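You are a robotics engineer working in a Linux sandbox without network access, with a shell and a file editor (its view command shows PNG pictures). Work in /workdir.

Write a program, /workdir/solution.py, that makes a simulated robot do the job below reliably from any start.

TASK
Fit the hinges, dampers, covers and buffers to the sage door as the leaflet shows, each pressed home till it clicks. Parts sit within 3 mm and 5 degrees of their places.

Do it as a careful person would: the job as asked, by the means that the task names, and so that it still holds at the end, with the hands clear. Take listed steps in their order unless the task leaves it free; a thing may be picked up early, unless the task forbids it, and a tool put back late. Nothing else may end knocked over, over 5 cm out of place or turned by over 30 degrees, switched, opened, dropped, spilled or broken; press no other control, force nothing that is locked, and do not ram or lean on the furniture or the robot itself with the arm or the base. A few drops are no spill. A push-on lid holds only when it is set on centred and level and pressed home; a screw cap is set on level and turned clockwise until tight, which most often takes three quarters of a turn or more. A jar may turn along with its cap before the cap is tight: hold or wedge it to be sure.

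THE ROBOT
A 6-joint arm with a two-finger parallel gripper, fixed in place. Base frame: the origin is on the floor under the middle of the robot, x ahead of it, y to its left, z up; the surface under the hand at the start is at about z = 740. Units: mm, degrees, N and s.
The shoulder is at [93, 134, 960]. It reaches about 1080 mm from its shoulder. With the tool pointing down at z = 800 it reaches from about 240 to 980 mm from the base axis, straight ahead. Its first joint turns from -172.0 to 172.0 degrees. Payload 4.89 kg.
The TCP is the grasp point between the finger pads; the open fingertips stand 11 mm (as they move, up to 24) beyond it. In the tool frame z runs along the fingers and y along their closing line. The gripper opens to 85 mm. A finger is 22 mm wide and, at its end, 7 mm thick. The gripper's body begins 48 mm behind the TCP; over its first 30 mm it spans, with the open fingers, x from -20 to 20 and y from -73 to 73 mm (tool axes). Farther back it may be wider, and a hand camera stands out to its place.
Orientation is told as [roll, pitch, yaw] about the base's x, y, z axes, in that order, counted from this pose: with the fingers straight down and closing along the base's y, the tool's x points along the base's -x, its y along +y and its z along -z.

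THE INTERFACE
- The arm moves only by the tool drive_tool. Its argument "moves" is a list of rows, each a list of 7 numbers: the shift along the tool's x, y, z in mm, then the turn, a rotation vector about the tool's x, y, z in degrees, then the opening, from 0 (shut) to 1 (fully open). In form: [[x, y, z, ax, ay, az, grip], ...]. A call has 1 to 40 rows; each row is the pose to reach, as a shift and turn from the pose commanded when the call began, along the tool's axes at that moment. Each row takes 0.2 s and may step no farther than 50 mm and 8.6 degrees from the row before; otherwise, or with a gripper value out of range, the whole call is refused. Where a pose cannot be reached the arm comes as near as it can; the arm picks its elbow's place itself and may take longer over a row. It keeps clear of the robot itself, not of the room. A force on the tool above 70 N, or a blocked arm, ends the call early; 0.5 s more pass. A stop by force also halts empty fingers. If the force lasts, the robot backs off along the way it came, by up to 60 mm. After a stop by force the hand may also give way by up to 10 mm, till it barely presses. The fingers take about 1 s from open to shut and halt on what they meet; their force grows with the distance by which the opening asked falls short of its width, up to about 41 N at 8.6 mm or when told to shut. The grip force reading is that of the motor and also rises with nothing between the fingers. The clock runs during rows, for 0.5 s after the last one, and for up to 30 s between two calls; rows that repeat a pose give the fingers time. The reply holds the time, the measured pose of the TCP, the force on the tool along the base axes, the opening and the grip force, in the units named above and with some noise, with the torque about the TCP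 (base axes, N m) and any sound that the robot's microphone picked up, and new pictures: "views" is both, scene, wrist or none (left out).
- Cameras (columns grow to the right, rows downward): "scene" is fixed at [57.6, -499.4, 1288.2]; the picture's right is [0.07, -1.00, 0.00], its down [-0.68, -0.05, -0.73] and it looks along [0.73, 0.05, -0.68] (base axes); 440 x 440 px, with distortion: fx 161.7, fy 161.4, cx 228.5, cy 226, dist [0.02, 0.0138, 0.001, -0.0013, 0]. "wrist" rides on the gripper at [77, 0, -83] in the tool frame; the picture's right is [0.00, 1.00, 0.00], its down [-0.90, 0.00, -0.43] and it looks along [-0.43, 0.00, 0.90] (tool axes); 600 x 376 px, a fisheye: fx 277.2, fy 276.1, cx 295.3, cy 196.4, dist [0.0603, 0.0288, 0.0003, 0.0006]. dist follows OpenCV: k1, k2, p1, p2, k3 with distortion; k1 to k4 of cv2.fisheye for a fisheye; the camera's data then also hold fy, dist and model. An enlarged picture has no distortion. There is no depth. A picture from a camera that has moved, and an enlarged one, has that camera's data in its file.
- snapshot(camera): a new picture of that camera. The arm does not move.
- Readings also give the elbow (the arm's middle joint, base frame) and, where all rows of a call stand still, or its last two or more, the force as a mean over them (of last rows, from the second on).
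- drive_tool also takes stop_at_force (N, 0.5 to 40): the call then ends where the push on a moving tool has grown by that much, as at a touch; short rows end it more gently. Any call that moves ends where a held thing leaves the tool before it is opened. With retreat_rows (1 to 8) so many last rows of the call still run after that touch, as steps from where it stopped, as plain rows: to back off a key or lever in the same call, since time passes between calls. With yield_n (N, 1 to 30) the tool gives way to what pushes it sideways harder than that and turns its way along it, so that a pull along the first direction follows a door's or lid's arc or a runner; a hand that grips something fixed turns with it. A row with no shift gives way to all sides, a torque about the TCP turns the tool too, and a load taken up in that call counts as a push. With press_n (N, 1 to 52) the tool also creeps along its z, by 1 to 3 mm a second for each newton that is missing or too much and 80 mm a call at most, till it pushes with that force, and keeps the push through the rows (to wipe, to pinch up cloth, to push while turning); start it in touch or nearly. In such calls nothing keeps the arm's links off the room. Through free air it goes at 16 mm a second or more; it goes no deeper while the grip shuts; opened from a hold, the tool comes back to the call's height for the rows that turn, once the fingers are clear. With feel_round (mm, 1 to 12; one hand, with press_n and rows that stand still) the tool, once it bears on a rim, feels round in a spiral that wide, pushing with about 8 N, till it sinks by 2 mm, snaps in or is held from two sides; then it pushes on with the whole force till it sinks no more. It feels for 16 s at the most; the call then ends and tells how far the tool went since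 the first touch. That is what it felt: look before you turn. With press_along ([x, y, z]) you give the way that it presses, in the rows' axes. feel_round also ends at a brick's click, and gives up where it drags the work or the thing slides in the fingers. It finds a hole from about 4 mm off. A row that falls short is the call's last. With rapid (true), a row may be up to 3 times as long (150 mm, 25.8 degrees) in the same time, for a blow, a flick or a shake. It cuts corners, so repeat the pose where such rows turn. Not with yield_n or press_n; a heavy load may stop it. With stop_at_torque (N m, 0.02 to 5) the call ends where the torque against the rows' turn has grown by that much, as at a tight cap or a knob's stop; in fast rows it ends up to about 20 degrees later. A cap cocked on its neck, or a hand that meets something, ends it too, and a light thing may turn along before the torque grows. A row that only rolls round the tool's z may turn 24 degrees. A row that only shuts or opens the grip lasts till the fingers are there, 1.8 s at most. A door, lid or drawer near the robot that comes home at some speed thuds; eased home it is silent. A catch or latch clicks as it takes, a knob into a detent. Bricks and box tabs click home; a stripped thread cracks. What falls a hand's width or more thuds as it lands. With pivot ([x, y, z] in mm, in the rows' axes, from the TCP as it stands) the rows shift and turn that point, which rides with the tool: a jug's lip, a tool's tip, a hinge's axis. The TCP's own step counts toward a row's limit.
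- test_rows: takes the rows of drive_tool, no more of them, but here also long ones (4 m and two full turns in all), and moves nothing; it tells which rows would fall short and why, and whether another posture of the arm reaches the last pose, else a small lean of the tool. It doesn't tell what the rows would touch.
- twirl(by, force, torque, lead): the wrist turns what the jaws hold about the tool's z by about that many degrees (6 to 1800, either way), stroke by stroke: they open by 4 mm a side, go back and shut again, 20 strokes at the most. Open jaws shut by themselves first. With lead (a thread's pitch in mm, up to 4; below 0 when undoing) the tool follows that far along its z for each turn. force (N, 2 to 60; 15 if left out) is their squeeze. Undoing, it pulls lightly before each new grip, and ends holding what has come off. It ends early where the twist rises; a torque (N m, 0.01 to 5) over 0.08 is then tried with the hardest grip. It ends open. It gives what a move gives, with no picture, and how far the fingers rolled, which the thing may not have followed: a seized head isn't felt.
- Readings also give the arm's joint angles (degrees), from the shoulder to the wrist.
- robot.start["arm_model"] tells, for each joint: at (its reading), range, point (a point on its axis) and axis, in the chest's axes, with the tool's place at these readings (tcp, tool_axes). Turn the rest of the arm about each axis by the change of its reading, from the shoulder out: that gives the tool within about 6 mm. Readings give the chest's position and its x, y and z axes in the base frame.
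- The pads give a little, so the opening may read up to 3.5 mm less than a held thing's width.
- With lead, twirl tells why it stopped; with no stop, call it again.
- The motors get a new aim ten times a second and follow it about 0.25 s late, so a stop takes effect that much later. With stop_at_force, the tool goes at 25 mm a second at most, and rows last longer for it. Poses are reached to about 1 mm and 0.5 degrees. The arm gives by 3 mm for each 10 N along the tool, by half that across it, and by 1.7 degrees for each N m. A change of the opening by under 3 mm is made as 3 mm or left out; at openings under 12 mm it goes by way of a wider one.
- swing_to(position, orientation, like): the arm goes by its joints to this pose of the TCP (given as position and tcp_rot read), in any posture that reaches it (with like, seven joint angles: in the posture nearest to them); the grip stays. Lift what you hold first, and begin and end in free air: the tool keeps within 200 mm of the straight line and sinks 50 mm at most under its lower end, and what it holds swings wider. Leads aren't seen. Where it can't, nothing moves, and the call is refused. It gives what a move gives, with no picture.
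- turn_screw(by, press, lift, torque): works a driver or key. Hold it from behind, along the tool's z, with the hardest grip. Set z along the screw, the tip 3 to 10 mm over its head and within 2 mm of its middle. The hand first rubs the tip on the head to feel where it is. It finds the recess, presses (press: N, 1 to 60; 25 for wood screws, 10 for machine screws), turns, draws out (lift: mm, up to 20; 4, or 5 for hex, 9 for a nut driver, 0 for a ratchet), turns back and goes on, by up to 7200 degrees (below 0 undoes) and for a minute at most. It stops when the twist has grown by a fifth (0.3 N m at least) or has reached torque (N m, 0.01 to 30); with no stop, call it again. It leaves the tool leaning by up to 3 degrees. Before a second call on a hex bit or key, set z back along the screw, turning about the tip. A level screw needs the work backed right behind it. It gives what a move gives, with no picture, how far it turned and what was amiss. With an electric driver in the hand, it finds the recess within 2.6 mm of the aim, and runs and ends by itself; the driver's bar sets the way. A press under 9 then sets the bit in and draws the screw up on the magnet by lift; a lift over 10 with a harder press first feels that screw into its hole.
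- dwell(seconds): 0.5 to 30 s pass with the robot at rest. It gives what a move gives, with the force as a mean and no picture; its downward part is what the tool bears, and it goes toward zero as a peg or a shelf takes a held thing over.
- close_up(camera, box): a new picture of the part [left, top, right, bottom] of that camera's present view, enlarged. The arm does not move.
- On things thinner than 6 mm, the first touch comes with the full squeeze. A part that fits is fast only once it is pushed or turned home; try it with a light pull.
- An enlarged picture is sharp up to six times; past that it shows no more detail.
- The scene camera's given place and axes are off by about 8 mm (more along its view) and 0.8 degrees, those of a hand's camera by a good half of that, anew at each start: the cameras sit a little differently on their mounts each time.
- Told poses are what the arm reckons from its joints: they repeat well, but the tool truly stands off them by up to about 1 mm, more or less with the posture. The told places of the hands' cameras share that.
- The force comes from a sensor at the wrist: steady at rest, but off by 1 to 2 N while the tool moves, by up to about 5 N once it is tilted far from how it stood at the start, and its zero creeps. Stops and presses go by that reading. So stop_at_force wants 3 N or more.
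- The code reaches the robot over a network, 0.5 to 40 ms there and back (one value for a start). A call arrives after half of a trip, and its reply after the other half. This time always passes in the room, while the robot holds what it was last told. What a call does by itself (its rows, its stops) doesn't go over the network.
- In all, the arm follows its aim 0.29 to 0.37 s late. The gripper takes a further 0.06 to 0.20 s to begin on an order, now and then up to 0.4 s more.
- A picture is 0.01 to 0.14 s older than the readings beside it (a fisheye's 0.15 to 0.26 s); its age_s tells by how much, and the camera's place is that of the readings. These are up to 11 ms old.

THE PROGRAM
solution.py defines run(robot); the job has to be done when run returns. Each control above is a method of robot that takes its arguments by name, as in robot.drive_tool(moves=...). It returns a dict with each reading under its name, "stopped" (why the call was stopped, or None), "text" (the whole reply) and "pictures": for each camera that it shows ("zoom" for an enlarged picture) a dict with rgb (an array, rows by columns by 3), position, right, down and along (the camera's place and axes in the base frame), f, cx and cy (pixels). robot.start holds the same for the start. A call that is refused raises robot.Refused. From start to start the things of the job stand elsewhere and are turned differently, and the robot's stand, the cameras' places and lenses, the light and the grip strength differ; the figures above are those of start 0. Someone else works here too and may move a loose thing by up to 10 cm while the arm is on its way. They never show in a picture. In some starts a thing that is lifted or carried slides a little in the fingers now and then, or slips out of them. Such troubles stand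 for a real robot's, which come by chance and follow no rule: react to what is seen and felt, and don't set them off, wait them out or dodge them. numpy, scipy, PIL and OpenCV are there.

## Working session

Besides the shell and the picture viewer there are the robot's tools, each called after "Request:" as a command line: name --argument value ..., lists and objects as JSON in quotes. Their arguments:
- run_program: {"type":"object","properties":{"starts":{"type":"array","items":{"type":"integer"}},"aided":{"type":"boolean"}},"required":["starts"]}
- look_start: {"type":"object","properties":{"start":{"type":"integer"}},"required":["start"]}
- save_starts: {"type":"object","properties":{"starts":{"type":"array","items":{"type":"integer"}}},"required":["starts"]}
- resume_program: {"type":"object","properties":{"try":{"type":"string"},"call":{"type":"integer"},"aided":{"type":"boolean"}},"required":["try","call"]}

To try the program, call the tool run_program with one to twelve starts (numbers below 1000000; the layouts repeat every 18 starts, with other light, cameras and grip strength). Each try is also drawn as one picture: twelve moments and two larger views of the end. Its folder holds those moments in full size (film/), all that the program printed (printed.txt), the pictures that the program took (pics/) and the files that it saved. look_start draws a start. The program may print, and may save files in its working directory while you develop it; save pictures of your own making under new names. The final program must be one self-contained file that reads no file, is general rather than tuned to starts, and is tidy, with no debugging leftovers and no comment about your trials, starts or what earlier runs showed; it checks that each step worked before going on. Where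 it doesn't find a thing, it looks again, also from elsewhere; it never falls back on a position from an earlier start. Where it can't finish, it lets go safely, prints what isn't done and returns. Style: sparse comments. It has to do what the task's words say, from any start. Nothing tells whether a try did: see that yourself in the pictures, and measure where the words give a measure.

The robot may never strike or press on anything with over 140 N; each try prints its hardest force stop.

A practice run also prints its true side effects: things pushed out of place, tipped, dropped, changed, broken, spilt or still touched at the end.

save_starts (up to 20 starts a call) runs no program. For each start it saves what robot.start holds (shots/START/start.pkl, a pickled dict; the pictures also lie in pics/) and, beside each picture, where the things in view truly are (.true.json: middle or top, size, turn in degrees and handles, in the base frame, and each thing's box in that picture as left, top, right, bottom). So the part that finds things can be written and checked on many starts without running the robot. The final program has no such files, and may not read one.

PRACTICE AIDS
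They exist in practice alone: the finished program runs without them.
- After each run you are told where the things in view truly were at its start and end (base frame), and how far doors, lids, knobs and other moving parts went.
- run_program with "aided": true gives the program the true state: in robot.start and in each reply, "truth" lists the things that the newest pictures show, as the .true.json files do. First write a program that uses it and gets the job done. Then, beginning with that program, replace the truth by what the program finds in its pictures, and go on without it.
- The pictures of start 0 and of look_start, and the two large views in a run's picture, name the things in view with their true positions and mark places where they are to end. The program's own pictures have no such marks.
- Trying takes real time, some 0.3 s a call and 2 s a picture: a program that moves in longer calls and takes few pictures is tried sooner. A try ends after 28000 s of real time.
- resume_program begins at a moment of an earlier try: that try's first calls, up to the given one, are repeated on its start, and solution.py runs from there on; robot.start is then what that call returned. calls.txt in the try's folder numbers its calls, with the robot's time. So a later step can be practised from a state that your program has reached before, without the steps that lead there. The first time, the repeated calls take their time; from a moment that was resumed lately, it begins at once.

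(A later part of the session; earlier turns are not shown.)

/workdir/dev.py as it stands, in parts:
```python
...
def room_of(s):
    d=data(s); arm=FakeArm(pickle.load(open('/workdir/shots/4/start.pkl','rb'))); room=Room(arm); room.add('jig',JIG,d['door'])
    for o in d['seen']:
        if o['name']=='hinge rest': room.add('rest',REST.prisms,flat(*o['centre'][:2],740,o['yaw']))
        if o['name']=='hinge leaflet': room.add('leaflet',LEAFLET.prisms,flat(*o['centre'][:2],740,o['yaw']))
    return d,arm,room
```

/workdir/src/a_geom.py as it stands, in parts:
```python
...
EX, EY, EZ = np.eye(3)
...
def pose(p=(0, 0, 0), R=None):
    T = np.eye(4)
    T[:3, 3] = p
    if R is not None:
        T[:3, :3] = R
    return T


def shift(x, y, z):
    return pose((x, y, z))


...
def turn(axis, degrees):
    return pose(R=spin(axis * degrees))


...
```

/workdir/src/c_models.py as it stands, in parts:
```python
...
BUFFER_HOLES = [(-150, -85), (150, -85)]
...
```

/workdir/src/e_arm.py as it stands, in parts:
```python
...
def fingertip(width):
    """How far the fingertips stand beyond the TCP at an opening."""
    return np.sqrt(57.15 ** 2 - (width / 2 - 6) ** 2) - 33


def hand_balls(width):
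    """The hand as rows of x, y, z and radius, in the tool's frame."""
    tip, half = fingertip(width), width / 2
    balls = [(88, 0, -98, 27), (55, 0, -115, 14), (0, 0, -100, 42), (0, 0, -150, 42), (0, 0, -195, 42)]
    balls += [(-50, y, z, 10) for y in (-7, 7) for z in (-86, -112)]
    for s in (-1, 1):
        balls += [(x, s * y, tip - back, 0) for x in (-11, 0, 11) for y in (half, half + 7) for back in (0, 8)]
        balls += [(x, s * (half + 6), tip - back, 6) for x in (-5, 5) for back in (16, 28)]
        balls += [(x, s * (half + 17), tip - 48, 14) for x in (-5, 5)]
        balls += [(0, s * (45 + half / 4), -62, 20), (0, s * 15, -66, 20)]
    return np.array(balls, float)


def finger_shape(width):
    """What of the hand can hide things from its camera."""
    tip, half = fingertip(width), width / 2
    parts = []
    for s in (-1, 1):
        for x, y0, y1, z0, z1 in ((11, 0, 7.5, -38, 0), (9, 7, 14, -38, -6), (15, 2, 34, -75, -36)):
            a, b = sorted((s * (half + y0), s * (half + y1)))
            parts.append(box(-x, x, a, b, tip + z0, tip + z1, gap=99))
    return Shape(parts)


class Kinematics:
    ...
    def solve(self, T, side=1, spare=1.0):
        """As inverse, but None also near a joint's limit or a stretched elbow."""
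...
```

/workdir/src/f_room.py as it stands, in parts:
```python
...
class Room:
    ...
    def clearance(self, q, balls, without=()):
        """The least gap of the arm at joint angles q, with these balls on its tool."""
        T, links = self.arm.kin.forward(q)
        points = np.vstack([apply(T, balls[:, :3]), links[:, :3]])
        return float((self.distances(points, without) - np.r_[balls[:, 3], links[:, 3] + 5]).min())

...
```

View /workdir/view/s1.png

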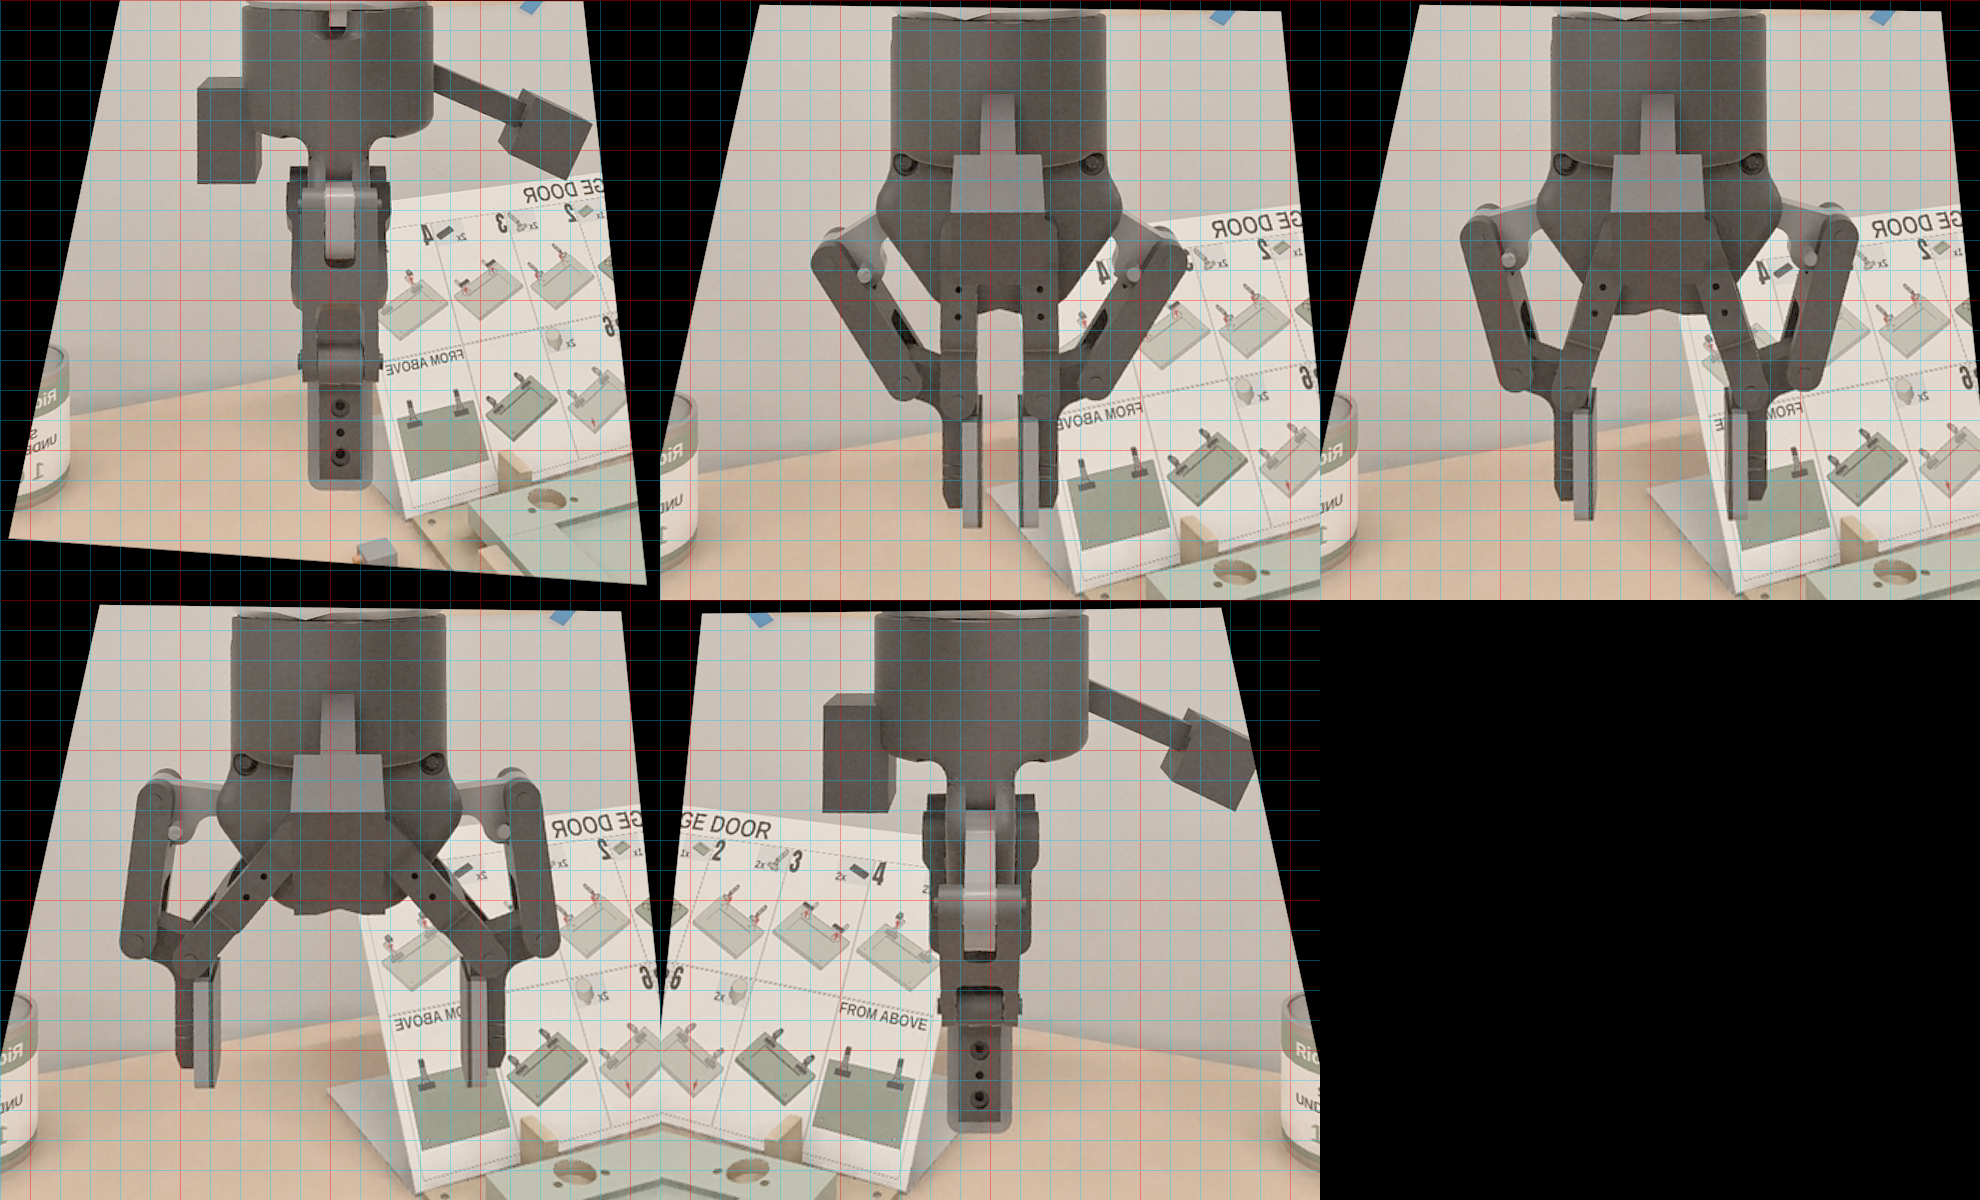

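```bash
cd /workdir && python3 - <<'E'
s=open('src/e_arm.py').read()
a=s.index('def hand_balls'); b=s.index('def finger_shape')
s=s[:a]+'''def hand_balls(width):
    """The hand as rows of x, y, z and radius, in the tool's frame."""
    tip, half = fingertip(width), width / 2
    balls = [(88, 0, -98, 27), (55, 0, -115, 14), (0, 0, -115, 40), (0, 0, -150, 42), (0, 0, -195, 42)]
    balls += [(-52, y, z, 8) for y in (-7, 7) for z in (-84, -100, -114)]
    inner, outer = np.array([half + 7, tip - 44]), np.array([half + 25, tip - 49])
    root, knuckle = np.array([12.7, -77]), np.array([52 + min(half, 32) / 3, -59 - 0.55 * half])
    for s in (-1, 1):
        balls += [(x, s * (half + y), tip - back, 0) for x in (-11, 0, 11) for y in (0, 6.5) for back in (0, 9)]
        balls += [(x, s * (half + 13.5), tip - 6, 0) for x in (-7.5, 7.5)]
        balls += [(x, s * (half + 7), tip - back, 6.5) for x in (-4.5, 4.5) for back in (17, 30)]
        for a, b, share, x in ((inner, root, 0, 7), (inner, root, 0.35, 12), (inner, root, 0.7, 13),
                               (outer, knuckle, 0, 7), (outer, knuckle, 0.35, 7), (outer, knuckle, 0.7, 7),
                               (outer, knuckle, 1, 7)):
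            y, z = a + share * (b - a)
            balls += [(-x, s * y, z, 7), (x, s * y, z, 7)]
        balls.append((0, s * 20, -76, 20))
    return np.array(balls, float)


'''+s[b:]
open('src/e_arm.py','w').write(s)
E
cat > t6.py <<'E'
from dev import *
balls=hand_balls(12.4); far=balls[balls[:,2]<-40]
for s in range(18):
    d,arm,room=room_of(s); D=d['door']; line=f'{s:2d} '
    for h in BUFFER_HOLES:
        for phi in (5,8):
            ok=[]
            for az in range(-90,270,5):
                T=D@shift(*h,1.5)@turn(EZ,az)@pose(R=np.c_[EZ,-EY,EX])@turn(EY,-phi)@shift(10,0,4-fingertip(12.4))
                q=arm.kin.solve(T,1)
                if q is not None:
                    c=room.clearance(q,far)
                    if c>3: ok.append((az,round(c),round(q[4])))
            line+=f' | {ok[0]}..{ok[-1]} {max(o[1] for o in ok)}' if ok else ' | none'
    print(line)
E
python3 t6.py
```

```text
 0  | none | none | (130, 6, 5)..(185, 6, 48) 6 | (130, 12, 8)..(190, 12, 52) 12
 1  | (-5, 6, 147)..(15, 6, 164) 6 | (-40, 3, 121)..(20, 12, 167) 12 | (125, 6, 5)..(220, 4, 73) 6 | (125, 12, 8)..(220, 7, 73) 12
 2  | (5, 4, 153)..(20, 6, 165) 6 | (5, 4, 152)..(20, 11, 164) 11 | (135, 6, 5)..(220, 4, 68) 6 | (135, 11, 8)..(220, 7, 68) 11
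 3  | (-5, 6, 137)..(30, 6, 165) 6 | (-5, 12, 136)..(30, 12, 164) 12 | (140, 6, 5)..(220, 4, 63) 6 | (140, 12, 8)..(220, 7, 63) 12
 4  | (-15, 6, 132)..(25, 6, 164) 6 | (-20, 11, 128)..(25, 12, 163) 12 | (135, 6, 5)..(220, 4, 66) 6 | (135, 12, 8)..(220, 7, 67) 12
 5  | (0, 6, 150)..(15, 6, 163) 6 | (-5, 11, 146)..(20, 11, 166) 11 | (140, 6, 6)..(210, 4, 59) 6 | (140, 11, 8)..(215, 7, 63) 11
 6  | (-10, 5, 139)..(20, 5, 163) 5 | (-35, 3, 120)..(25, 11, 166) 11 | (130, 5, 5)..(220, 4, 70) 5 | (130, 11, 8)..(220, 7, 70) 11
 7  | (-30, 4, 124)..(20, 6, 163) 6 | (-35, 7, 120)..(25, 12, 166) 12 | (130, 6, 5)..(220, 4, 70) 6 | (130, 12, 8)..(220, 7, 70) 12
 8  | (0, 6, 151)..(15, 6, 164) 6 | (0, 9, 151)..(15, 12, 163) 12 | (140, 6, 5)..(205, 6, 55) 6 | (140, 12, 8)..(210, 7, 59) 12
 9  | (-15, 5, 137)..(20, 5, 165) 5 | (-15, 11, 136)..(20, 11, 164) 11 | (135, 5, 5)..(220, 4, 68) 5 | (135, 11, 8)..(220, 7, 68) 11
10  | (5, 4, 166)..(5, 4, 166) 4 | (5, 4, 165)..(5, 4, 165) 4 | (115, 6, 5)..(210, 4, 75) 6 | (115, 11, 8)..(215, 7, 78) 11
11  | (-10, 6, 142)..(20, 6, 167) 6 | (-10, 9, 141)..(20, 11, 165) 11 | (135, 6, 5)..(220, 4, 68) 6 | (135, 11, 8)..(220, 7, 68) 11
12  | (-10, 6, 145)..(15, 6, 166) 6 | (-15, 11, 141)..(15, 11, 165) 11 | (135, 6, 5)..(205, 6, 59) 6 | (135, 11, 8)..(210, 7, 62) 11
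13  | (5, 4, 147)..(25, 6, 164) 6 | (5, 4, 147)..(30, 12, 167) 12 | (135, 6, 5)..(220, 4, 66) 6 | (135, 12, 8)..(220, 7, 66) 12
14  | (-15, 6, 137)..(20, 6, 165) 6 | (-15, 11, 136)..(20, 11, 164) 11 | (135, 6, 5)..(220, 4, 68) 6 | (135, 11, 8)..(220, 7, 68) 11
15  | (5, 7, 160)..(10, 7, 164) 7 | (-40, 4, 124)..(15, 12, 167) 12 | (125, 7, 5)..(215, 4, 71) 7 | (125, 12, 8)..(220, 7, 74) 12
16  | (0, 6, 146)..(25, 6, 167) 6 | (0, 9, 145)..(25, 11, 165) 11 | (140, 6, 5)..(220, 4, 65) 6 | (140, 11, 8)..(220, 7, 65) 11
17  | (-10, 7, 146)..(15, 7, 166) 7 | (-10, 8, 145)..(15, 12, 165) 12 | (120, 7, 5)..(220, 4, 76) 7 | (120, 12, 8)..(220, 7, 76) 12
```

```bash
cd /workdir; ls; wc -l src/*.py x_*.py x2.py dev.py
```

```text
base.py
base2.py
dev.py
fitprim.py
fix4.npy
kin.py
mk.sh
mont.py
pics
runs
sheet.py
shots
solution.py
src
start0
t1.py
t2.out
t2.py
t3.py
t4.py
t5.py
t6.py
view
x1.py
x2.py
x3.py
x4.py
x_dev.py
x_k.py
x_survey.py
   67 src/a_geom.py
  105 src/b_shape.py
   51 src/c_models.py
  137 src/d_view.py
  181 src/e_arm.py
  113 src/f_room.py
  104 src/g_door.py
   44 x_dev.py
   42 x_k.py
   23 x_survey.py
   84 x2.py
   47 dev.py
  998 total
```

```bash
cd /workdir; cat src/a_geom.py src/b_shape.py src/c_models.py
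```

```text
import numpy as np
import cv2
from scipy.spatial.transform import Rotation

EX, EY, EZ = np.eye(3)


# ---------------------------------------------------------------- frames

def pose(p=(0, 0, 0), R=None):
    T = np.eye(4)
    T[:3, 3] = p
    if R is not None:
        T[:3, :3] = R
    return T


def shift(x, y, z):
    return pose((x, y, z))


def spin(vector):
    return cv2.Rodrigues(np.radians(np.asarray(vector, float)))[0]


def turn(axis, degrees):
    return pose(R=spin(axis * degrees))


def nudge(x):
    return pose(x[:3], spin(x[3:6]))


def twist(T):
    """The shift and the rotation vector (degrees) of a pose."""
    return np.r_[T[:3, 3], Rotation.from_matrix(T[:3, :3]).as_rotvec(degrees=True)]


def inv(T):
    return pose(-T[:3, :3].T @ T[:3, 3], T[:3, :3].T)


def apply(T, points):
    return np.asarray(points, float) @ T[:3, :3].T + T[:3, 3]


def unit(v):
    v = np.asarray(v, float)
    return v / (np.linalg.norm(v, axis=-1, keepdims=True) + 1e-12)


def norm(v):
    return float(np.linalg.norm(v))


def heading(v):
    return float(np.degrees(np.arctan2(v[1], v[0])))


def flat(x, y, z, yaw):
    return shift(x, y, z) @ turn(EZ, yaw)


def angle(a, b):
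    return float(np.degrees(np.arccos(np.clip(unit(a) @ unit(b), -1, 1))))


# ---------------------------------------------------------------- shapes

class Prism:
    """A convex prism with rounded edges, and sample points along those edges.

    tone is -1 for a body darker than what lies round it, 1 for a lighter one, 0 if unknown.
    """

    def __init__(self, outline, z0, z1, r=0.0, at=None, tone=0, weight=1.0, crease=0.0, gap=1.5):
        at = np.eye(4) if at is None else at
        a = np.asarray(outline, float)
        b = np.roll(a, -1, 0)
        along = np.c_[unit(b - a), np.zeros(len(a))]
        out = np.cross(along, EZ)
        self.solid = z1 - z0 > 0.3
        z0, z1 = z0 + r, z1 - r
        rows = []
        for i in range(len(a)):
            n = max(1, round(norm(b[i] - a[i]) / gap))
            for s in (np.arange(n) + 0.5) / n:
                xy = a[i] + s * (b[i] - a[i])
                if self.solid:
                    rows.append([*xy, z1, *along[i], *out[i], *EZ, crease])
                    rows.append([*xy, z0, *along[i], *out[i], *-EZ, crease])
                else:
                    rows.append([*xy, z1, *along[i], *(0.01 * out[i] - EZ), *EZ, 0])
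            n = int((z1 - z0) / gap)
            sharp = out[i] @ out[i - 1] < 0.5
            for s in (np.arange(n) + 0.5) / max(n, 1):
                rows.append([*a[i], z0 + s * (z1 - z0), *EZ, *out[i], *out[i - 1], crease * sharp])
        rows = np.array(rows)
        R = at[:3, :3]
        self.table = np.c_[apply(at, rows[:, :3]), rows[:, 3:6] @ R.T, rows[:, 6:9] @ R.T, rows[:, 9:12] @ R.T,
                           rows[:, 12], np.tile([r, tone, weight], (len(rows), 1))]
        self.normals = np.vstack([out, EZ, -EZ]) @ R.T
        self.offsets = np.r_[(out[:, :2] * a).sum(1), z1, -z0] + r + self.normals @ at[:3, 3]
        self.corners = apply(at, np.vstack([np.c_[a + r * unit(out + np.roll(out, 1, 0))[:, :2], np.full(len(a), z)]
                                            for z in (z0 - r, z1 + r)]))

    def span(self, eye, points, grow):
        """Where the rays from eye through points enter and leave, as shares of their length."""
        rate = (points - eye) @ self.normals.T
        room = self.offsets + grow - self.normals @ eye
        with np.errstate(divide="ignore", invalid="ignore"):
            t = room / rate
        return np.where(rate < 0, t, -np.inf).max(1), np.where(rate >= 0, t, np.inf).min(1)


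def box(x0, x1, y0, y1, z0, z1, r=0.0, **kw):
    return Prism([(x0 + r, y0 + r), (x1 - r, y0 + r), (x1 - r, y1 - r), (x0 + r, y1 - r)], z0, z1, r, **kw)


def cylinder(x, y, radius, z0, z1, r=0.0, sides=28, **kw):
    a = np.arange(sides) * 2 * np.pi / sides
    radius = (radius - r) / np.cos(np.pi / sides)
    return Prism(np.c_[x + radius * np.cos(a), y + radius * np.sin(a)], z0, z1, r, **kw)


def plate(x0, x1, y0, y1, z0, z1, corner, r=0.0, **kw):
    outline = []
    for k, (x, y) in enumerate([(x1 - corner, y1 - corner), (x0 + corner, y1 - corner),
                                (x0 + corner, y0 + corner), (x1 - corner, y0 + corner)]):
        a = np.radians(90 * k + np.linspace(0, 90, 5))
        outline += list(np.c_[x + (corner - r) * np.cos(a), y + (corner - r) * np.sin(a)])
    return Prism(outline, z0, z1, r, **kw)


class Shape:
    """A body made of prisms. Of a plain one, only the outer silhouette shows in a picture."""

    def __init__(self, prisms, plain=False):
        self.prisms, self.plain = prisms, plain
        self.table = np.vstack([p.table for p in prisms])
        self.owner = np.concatenate([np.full(len(p.table), i) for i, p in enumerate(prisms)])
        self.corners = np.vstack([p.corners for p in prisms])
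        self.middle = (self.corners.min(0) + self.corners.max(0)) / 2

    def hides(self, eye, points, grow):
        hidden = np.zeros(len(points), bool)
        for prism in self.prisms:
            near, far = prism.span(eye, points, grow)
            hidden |= (near < far) & (near < 1) & (far > 0)
        return hidden

    def edges(self, eye):
        """The edge points in sight from eye, with their outward directions, tones and weights."""
        t = self.table
        ray = unit(t[:, :3] - eye)
        front1, front2 = (ray * t[:, 6:9]).sum(1) < 0, (ray * t[:, 9:12]).sum(1) < 0
        rim = front1 != front2
        keep = (rim | (front1 & front2 & (t[:, 12] > 0))) & (t[:, 15] > 0)
        t, ray, rim, owner = t[keep], ray[keep], rim[keep], self.owner[keep]
        both = unit(t[:, 6:9] + t[:, 9:12])
        side = unit(np.cross(t[:, 3:6], ray))
        side *= np.where(rim, np.sign((side * both).sum(1)), np.sign((side * t[:, 6:9]).sum(1)))[:, None]
        points = t[:, :3] + t[:, 13:14] * np.where(rim[:, None], side, both)
        keep = np.ones(len(t), bool)
        for i, prism in enumerate(self.prisms):
            if prism.solid:
                near, far = prism.span(eye, points, -0.05)
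                keep &= ~((near < far) & ((near < 1) | self.plain) & (owner != i))
        weight = t[:, 15] * np.where(rim, 1, t[:, 12])
        return points[keep], t[keep, 3:6], side[keep], t[keep, 14], weight[keep]


# ---------------------------------------------------------------- the things of the job
# The door's frame: its top face's middle, y toward the hinge edge. A part's frame is parallel to
# that once the part is fitted.

TABLE = 740.0
DOOR_HEIGHT = 46.0
BORES = [(-110, 87.5), (110, 87.5)]
BUFFER_HOLES = [(-150, -85), (150, -85)]


def hole(x, y, radius, **kw):
    return cylinder(x, y, radius, -0.01, 0, sides=48 if radius > 10 else 24, tone=-1, **kw)


BORE = Shape([hole(0, 0, 17.5), hole(-22.5, -9.5, 4), hole(22.5, -9.5, 4)])
BUFFER_HOLE = Shape([hole(0, 0, 2.5)])
DOOR_HOLES = Shape([hole(x + dx, y + dy, r) for x, y in BORES for dx, dy, r in ((0, 0, 17.5), (-22.5, -9.5, 4), (22.5, -9.5, 4))]
                   + [hole(x, y, 2.5) for x, y in BUFFER_HOLES])
DOOR = Shape(DOOR_HOLES.prisms + [box(-180, 180, -110, 110, -0.01, 0, gap=4, weight=0.5)])
JIG = [box(-180, 180, -110, -55, -46, 0, gap=99), box(-180, 180, 55, 110, -46, 0, gap=99),
       box(-180, -125, -110, 110, -46, 0, gap=99), box(125, 180, -110, 110, -46, 0, gap=99),
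       box(-201, 201, -61, 61, -46, -6, gap=99), box(-101, 101, -130, 0, -46, -6, gap=99),
       box(-152, 152, 0, 122, -46, -6, gap=99), box(-206, 206, -134, 172, -46, -37, gap=99),
       box(-118, -102, 121, 163, -46, 8, gap=99), box(102, 118, 121, 163, -46, 8, gap=99)]
REST = Shape([box(-95, 95, -70, 70, 0, 12, 0.5, crease=1, gap=4), box(-80, 80, 50.5, 65, 12, 32, 0.5, crease=1, gap=4)])
LEAFLET = Shape([Prism([(-96.5, 0), (96.5, 0), (38, 265)], -210, 210, at=pose(R=np.c_[EY, EZ, EX]), gap=10)])

HINGE = Shape([plate(-31, 31, -21, -1, 0, 2, 5, 0.3),
               cylinder(0, 0, 17.2, -11.5, 0, 1.5, sides=36),
               box(-8.9, 8.9, 10.3, 78, 8, 22, 0.6),
               box(-6.4, 6.4, 2.2, 15, 0, 12.5, 1.2, weight=0.5),
               box(-11, 11, -1, 14, 0, 0.29, tone=-1),
               *[cylinder(x, -9.5, 3.9, 2, 3.5, 0.2, sides=16) for x in (-22.5, 22.5)],
               *[cylinder(x, -9.5, 3.6, -10, 0, 0.8, sides=16) for x in (-22.5, 22.5)],
               *[cylinder(0, y, 3.4, 22, 22.1, sides=16, tone=-1, weight=2) for y in (30, 60)],
               *[box(-7.6, 7.6, y - 1, y + 1, 21, 24, 0.7, weight=0.3) for y in (12.3, 45.3, 76.3)]])
CUP_COVER = Shape([box(-33.8, 33.8, -11.3, 11.3, 0, 4.5, 2, tone=-1),
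                   box(-33.8, 33.8, -11.3, -9.3, -3.5, 0, 0.7, tone=-1),
                   box(-33.8, -31.8, -9.3, 11.3, -3.5, 0, 0.7, tone=-1),
                   box(31.8, 33.8, -9.3, 11.3, -3.5, 0, 0.7, tone=-1)], plain=True)
DAMPER = Shape([box(-11.7, 11.7, -14.9, 14.9, 0, 13.1, 1.1),
                box(-11.7, -9.7, -14.9, 14.9, -7.8, 0, 0.6, tone=-1),
                box(9.7, 11.7, -14.9, 14.9, -7.8, 0, 0.6, tone=-1),
                cylinder(0, 7.7, 3.1, 14, 23, 0.4, sides=16, at=turn(EX, 90))], plain=True)
ARM_COVER = Shape([box(-11.7, 11.7, -13.9, 13.9, 0, 3.5, 1.7, tone=-1),
                   box(-11.7, -9.7, -13.9, 13.9, -8, 0, 0.6, tone=-1),
                   box(9.7, 11.7, -13.9, 13.9, -8, 0, 0.6, tone=-1)], plain=True)
BUFFER = Shape([cylinder(0, 0, 6.2, 2, 9.2, 2.7, sides=24), cylinder(0, 0, 6.2, 0, 6, 0.1, sides=24),
                cylinder(0, 0, 2.4, -7, 0, 0.8, sides=12)], plain=True)
```

```bash
cd /workdir; cat src/d_view.py src/e_arm.py
```

```text
# ---------------------------------------------------------------- pictures

class View:
    """A picture with its camera. fix is the camera's true pose as seen from its told one."""

    def __init__(self, picture, fix=None):
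        axes = np.c_[picture["right"], picture["down"], picture["along"]]
        self.told = pose(picture["position"], Rotation.from_matrix(axes).as_matrix())
        self.pose = self.told if fix is None else self.told @ fix
        self.rgb = np.asarray(picture["rgb"])
        self.f = np.array([picture["f"], picture.get("fy", picture["f"])], float)
        self.centre = np.array([picture["cx"], picture["cy"]], float)
        self.fisheye = picture.get("model") == "fisheye"
        self.dist = np.asarray(picture.get("dist", np.zeros(5)), float)
        self.size = np.array(self.rgb.shape[1::-1])
        self.blurred = {}

    def pixels(self, q):
        """Points in the camera's frame, as pixels."""
        q = np.atleast_2d(q)
        k = self.dist
        if self.fisheye:
            r = np.hypot(q[:, 0], q[:, 1]) + 1e-9
            a = np.arctan2(r, q[:, 2])
            xy = q[:, :2] * (a * (1 + k[0] * a ** 2 + k[1] * a ** 4 + k[2] * a ** 6 + k[3] * a ** 8) / r)[:, None]
        else:
            xy = q[:, :2] / np.maximum(q[:, 2:], 1e-3)
            if k.any():
                x, y = xy.T
                r2 = x * x + y * y
                xy = xy * (1 + k[0] * r2 + k[1] * r2 ** 2 + k[4] * r2 ** 3)[:, None] + np.c_[
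                    2 * k[2] * x * y + k[3] * (r2 + 2 * x * x), k[2] * (r2 + 2 * y * y) + 2 * k[3] * x * y]
        return xy * self.f + self.centre

    def project(self, points):
        return self.pixels(apply(inv(self.pose), points))

    def rays(self, uv):
        """The ways from the camera through the pixels of an enlarged picture."""
        xy = (np.atleast_2d(uv) - self.centre) / self.f
        return unit(np.c_[xy, np.ones(len(xy))]) @ self.pose[:3, :3].T

    def onto(self, uv, z):
        rays = self.rays(uv)
        return self.pose[:3, 3] + rays * ((z - self.pose[2, 3]) / rays[:, 2:])

    def inside(self, uv, margin=0):
        return np.all((uv >= margin) & (uv <= self.size - 1 - margin), axis=-1)

    def tones(self, blur):
        """Lightness and two hues, on a scale that hardly depends on the light's strength."""
        if blur not in self.blurred:
            r, g, b = np.log(cv2.GaussianBlur(self.rgb.astype(np.float32), (0, 0), blur) + 40).transpose(2, 0, 1)
            self.blurred[blur] = np.dstack([(r + g + b) / 3, 1.5 * (r - b), 3 * (g - (r + b) / 2)])
        return self.blurred[blur]

    def plan(self, frame, x0, x1, y0, y1, step):
        """The picture laid out on the xy plane of a frame, and which of its cells are in view."""
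        x, y = np.meshgrid(np.arange(x0, x1, step), np.arange(y0, y1, step))
        q = apply(inv(self.pose) @ frame, np.c_[x.ravel(), y.ravel(), np.zeros(x.size)])
        uv = self.pixels(q).astype(np.float32).reshape(*x.shape, 2)
        seen = self.inside(uv, 1) & (unit(q)[:, 2] > 0.45).reshape(x.shape)
        return cv2.remap(self.rgb, uv[..., 0], uv[..., 1], cv2.INTER_LINEAR), seen


def match_edges(view, shape, T, reach, screens=()):
    """Finds the picture's edges within reach (mm) of those of a shape at T in the camera's frame.

    screens are (shape, pose in the camera's frame) of what may stand in front of it.
    """
    points, along, side, tone, weight = shape.edges(inv(T)[:3, 3])
    q = apply(T, points)
    uv = view.pixels(q)
    keep = view.inside(uv, 4)
    for other, at in screens:
        back = inv(at)
        keep &= ~other.hides(back[:3, 3], apply(back, q), 0.4)
    if keep.sum() < 6:
        return None
    points, along, side, tone, weight, q, uv = (v[keep] for v in (points, along, side, tone, weight, q, uv))
    tangent = unit(view.pixels(q + 0.1 * along @ T[:3, :3].T) - uv)
    normal = np.c_[-tangent[:, 1], tangent[:, 0]]
    normal *= np.sign(((view.pixels(q + 0.1 * side @ T[:3, :3].T) - uv) * normal).sum(1))[:, None]
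    scale = view.f[0] / np.median(q[:, 2])
    n = int(max(3, reach * scale))
    blur = 1.0 if n < 9 else 1.6
    steps = np.arange(-n - 2, n + 3)
    image = view.tones(blur)
    profile = 0
    for off in (-3, -1.5, 0, 1.5, 3):
        at = (uv[:, None] + steps[None, :, None] * normal[:, None] + off * tangent[:, None]).astype(np.float32)
        profile = profile + cv2.remap(image, at[..., 0], at[..., 1], cv2.INTER_LINEAR, borderMode=cv2.BORDER_REPLICATE) / 5
    slope = (profile[:, 2:] - profile[:, :-2]) * (0.8 + blur)
    strength = np.linalg.norm(slope, axis=2) * np.where(slope[..., 0] * tone[:, None] > 0, 0.15, 1)
    left, mid, right = strength[:, :-2], strength[:, 1:-1], strength[:, 2:]
    merit = np.sqrt(mid) * (mid >= left) * (mid >= right) * np.exp(-0.7 * (steps[2:-2] / n) ** 2)
    best = merit.argmax(1)
    rows = np.arange(len(best))
    a, b, c = left[rows, best], mid[rows, best], right[rows, best]
    found = steps[2:-2][best] + np.clip((c - a) / (2 * (2 * b - a - c) + 1e-9), -0.5, 0.5)
    sure = np.clip((b - 0.04) / 0.12, 0, 1) * (merit[rows, best] > 0)
    return dict(points=points, normal=normal, goal=((uv + found[:, None] * normal) * normal).sum(1),
                weight=weight, sure=sure, scale=scale, uv=uv, found=found)


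def align(jobs, place, spread, reaches):
    """Fits a model to the edges in some pictures.

    jobs are (view, shape, screens); place(x) gives each shape's pose in its camera's frame; spread
    is how far each of the numbers x may stray from zero. Returns x and the share of edges that fit.
    """
    spread = np.asarray(spread, float)
    x = np.zeros(len(spread))
    for reach in reaches:
        found = [match_edges(view, shape, T, reach, screens) for (view, shape, screens), T in zip(jobs, place(x))]
        used = [m for m in found if m]
        if not used:
            return x, 0.0
        weight = np.concatenate([m["weight"] for m in used])
        sure = np.concatenate([m["sure"] for m in used])

        def misses(x):
            return np.concatenate([((job[0].pixels(apply(T, m["points"])) * m["normal"]).sum(1) - m["goal"]) / m["scale"]
                                   for job, T, m in zip(jobs, place(x), found) if m])

        miss = misses(x)
        slope = np.array([(misses(x + 1e-3 * e) - miss) / 1e-3 for e in np.eye(len(x))]).T
        step = np.zeros(len(x))
        for width in np.maximum(reach * np.array([0.7, 0.45, 0.3, 0.2]), 0.12):
            w = weight * sure / (1 + ((miss + slope @ step) / width) ** 2) ** 2 / (0.35 + 0.3 * reach) ** 2
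            step = -np.linalg.solve(slope.T @ (slope * w[:, None]) + np.diag(spread ** -2),
                                    slope.T @ (w * miss) + x * spread ** -2)
        x = x + step
    near = np.concatenate([np.full(len(m["sure"]), max(0.3, 1.2 / m["scale"])) for m in used])
    return x, float((weight * sure * (np.abs(misses(x)) < near)).sum() / weight.sum())


# ---------------------------------------------------------------- the arm

DOWN = np.diag([-1.0, 1.0, -1.0])
GRIP = pose(R=np.c_[-EY, -EX, -EZ])
OPEN = 85.0


def fingertip(width):
    """How far the fingertips stand beyond the TCP at an opening."""
    return np.sqrt(57.15 ** 2 - (width / 2 - 6) ** 2) - 33


def hand_balls(width):
    """The hand as rows of x, y, z and radius, in the tool's frame."""
    tip, half = fingertip(width), width / 2
    balls = [(88, 0, -98, 27), (55, 0, -115, 14), (0, 0, -115, 40), (0, 0, -150, 42), (0, 0, -195, 42)]
    balls += [(-52, y, z, 8) for y in (-7, 7) for z in (-84, -100, -114)]
    inner, outer = np.array([half + 7, tip - 44]), np.array([half + 25, tip - 49])
    root, knuckle = np.array([12.7, -77]), np.array([52 + min(half, 32) / 3, -59 - 0.55 * half])
    for s in (-1, 1):
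        balls += [(x, s * (half + y), tip - back, 0) for x in (-11, 0, 11) for y in (0, 6.5) for back in (0, 9)]
        balls += [(x, s * (half + 13.5), tip - 6, 0) for x in (-7.5, 7.5)]
        balls += [(x, s * (half + 7), tip - back, 6.5) for x in (-4.5, 4.5) for back in (17, 30)]
        for a, b, share, x in ((inner, root, 0, 7), (inner, root, 0.35, 12), (inner, root, 0.7, 13),
                               (outer, knuckle, 0, 7), (outer, knuckle, 0.35, 7), (outer, knuckle, 0.7, 7),
                               (outer, knuckle, 1, 7)):
            y, z = a + share * (b - a)
            balls += [(-x, s * y, z, 7), (x, s * y, z, 7)]
        balls.append((0, s * 20, -76, 20))
    return np.array(balls, float)


def finger_shape(width):
    """What of the hand can hide things from its camera."""
    tip, half = fingertip(width), width / 2
    parts = []
    for s in (-1, 1):
        for x, y0, y1, z0, z1 in ((11, 0, 7.5, -38, 0), (9, 7, 14, -38, -6), (15, 2, 34, -75, -36)):
            a, b = sorted((s * (half + y0), s * (half + y1)))
            parts.append(box(-x, x, a, b, tip + z0, tip + z1, gap=99))
    return Shape(parts)


class Kinematics:
    """Joint angles and tool poses of the arm, with its elbow up."""

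    def __init__(self, start):
        model = start["arm_model"]
        used = [0, 1, 3, 4, 5, 6]
        points, axes = np.array(model["point"])[used], np.array(model["axis"])[used]
        self.low, self.high = np.array(model["range"], float)[used].T
        self.base = np.array(start["chest position"]) + points[0]
        across = unit(axes[1])
        planar = points - np.outer(points @ across, across)
        self.upper, self.fore = norm(planar[2] - planar[1]), norm(planar[3] - planar[2])
        self.offset = (points[4] - points[0]) @ across
        self.link = abs((points[5] - points[4]) @ unit(axes[4]))
        self.length = (model["tcp"] - points[4]) @ unit(axes[5])

    def forward(self, q):
        """The tool's pose, and balls round the wrist and the forearm."""
        a = np.radians(q)
        out = np.array([np.cos(a[0]), np.sin(a[0]), 0])
        across = np.array([-out[1], out[0], 0])
        elbow = self.base + self.upper * (np.sin(a[1]) * out + np.cos(a[1]) * EZ)
        wrist = elbow + self.fore * (np.sin(a[1] + a[2]) * out + np.cos(a[1] + a[2]) * EZ)
        c, s = np.cos(a[3] - a[1] - a[2]), np.sin(a[3] - a[1] - a[2])
        link = c * out + s * EZ
        z = np.sin(a[4]) * (s * out - c * EZ) + np.cos(a[4]) * across
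        x = -np.cos(a[5]) * link - np.sin(a[5]) * np.cross(z, link)
        corner = wrist + self.offset * across
        hub = corner + self.link * link
        balls = np.c_[[hub - 15 * z, corner - 15 * link, wrist, 0.7 * wrist + 0.3 * elbow], [52, 52, 58, 45]]
        return pose(hub + self.length * z, np.c_[x, np.cross(z, x), z]), balls

    def inverse(self, T, side=1):
        """The joint angles for a pose, with the wrist bent to one side, or None if out of reach."""
        z = T[:3, 2]
        hub = T[:3, 3] - self.length * z - self.base
        far = np.hypot(hub[0], hub[1])
        if far < self.offset + 20:
            return None
        q0 = np.arctan2(hub[1], hub[0]) - np.arcsin(self.offset / far)
        out = np.array([np.cos(q0), np.sin(q0), 0])
        across = np.array([-out[1], out[0], 0])
        link = side * np.cross(z, across)
        bend = norm(link)
        link = unit(link)
        wrist = hub - self.link * link
        c = ((wrist @ out) ** 2 + wrist[2] ** 2 - self.upper ** 2 - self.fore ** 2) / (2 * self.upper * self.fore)
        if abs(c) > 1:
            return None
        q2 = np.arccos(c)
        q1 = np.arctan2(wrist @ out, wrist[2]) - np.arctan2(self.fore * np.sin(q2), self.upper + self.fore * c)
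        q = np.degrees([q0, q1, q2, q1 + q2 + np.arctan2(link[2], link @ out), np.arctan2(side * bend, z @ across),
                        np.arctan2(-T[:3, 0] @ np.cross(z, link), -T[:3, 0] @ link)])
        q[3] = (q[3] + 76) % 360 - 76
        return q

    def solve(self, T, side=1, spare=1.0):
        """As inverse, but None also near a joint's limit or a stretched elbow."""
        q = self.inverse(T, side)
        margin = spare * np.array([3, 3, 14, 3, 3, 2])
        if q is None or np.any(q < self.low + margin) or np.any(q > self.high - np.minimum(margin, 4)):
            return None
        return q


class Arm:
    """The robot's moves and pictures, in base-frame poses."""

    def __init__(self, robot):
        self.robot = robot
        self.kin = Kinematics(robot.start)
        self.take(robot.start)
        self.aim, self.opening = self.tool, min(self.width, OPEN)
        self.lens = View(robot.start["pictures"]["wrist"])
        self.mount = inv(self.tool) @ self.lens.told
        self.fix = np.eye(4)
        self.clicks = 0

    def take(self, reply):
        self.reply = reply
        self.tool = pose(reply["position"], Rotation.from_euler("xyz", reply["tcp_rot"], degrees=True).as_matrix() @ DOWN)
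        self.joints = np.delete(np.array(reply["joint angles"], float), 2)
        self.side = 1 if self.joints[4] > 0 else -1
        self.width = reply["gripper_width"]
        self.force = np.array(reply.get("mean force", reply["force"]), float)
        self.stopped = reply["stopped"]

    @property
    def eye(self):
        """The hand camera's pose in the tool's frame."""
        return self.mount @ self.fix

    def drive(self, poses, opening=None, **options):
        if opening is not None:
            self.opening = float(np.clip(opening, 0, OPEN))
        back = inv(self.aim)
        rows = [[*map(float, twist(back @ T)), self.opening / OPEN] for T in poses]
        self.take(self.robot.drive_tool(moves=rows, **options))
        # rows count from the commanded pose, round which the measured one scatters a little
        miss = twist(inv(poses[-1]) @ self.tool)
        free = not self.stopped and "press_n" not in options and norm(miss) < 1.5
        self.aim = poses[-1] @ nudge(0.25 * miss) if free else self.tool
        self.clicks += any(word in self.reply["text"].partition("heard:")[2] for word in ("snap", "click"))
        return not self.stopped

    def line(self, goal, step=40.0, start=None):
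        """Poses along the straight way to goal."""
        start = self.aim if start is None else start
        way = twist(inv(start) @ goal)
        n = int(max(1, np.ceil(norm(way[:3]) / step), np.ceil(norm(way[3:]) / 7.5)))
        return [start @ nudge(way * k / n) for k in range(1, n + 1)]

    def follow(self, poses, opening=None, settle=1, **options):
        """Drives through any number of poses. False if something stopped the arm."""
        poses = list(poses) + [poses[-1]] * settle
        while poses:
            n = 1
            while n < min(len(poses), 40) and norm(twist(inv(self.tool) @ poses[n])[3:]) < 150:
                n += 1
            if not self.drive(poses[:n], opening, **options):
                return False
            poses = poses[n:]
        return True

    def picture(self, points, margin=10):
        """An enlarged picture of the hand camera that holds these points."""
        uv = self.lens.pixels(apply(inv(self.tool @ self.eye), points))
        low, high = uv.min(0) - margin, uv.max(0) + margin
        half = np.minimum(np.maximum((high - low) / 2, 48), (self.lens.size - 2) / 2)
        middle = np.clip((low + high) / 2, half, self.lens.size - half)
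        reply = self.robot.close_up(camera="wrist", box=[int(v) for v in np.r_[middle - half, middle + half]])
        self.last = reply
        view = View(reply["pictures"]["zoom"], self.fix)
        view.tool = view.told @ inv(self.mount)
        view.hand = (finger_shape(self.width), inv(self.eye))
        return view
```

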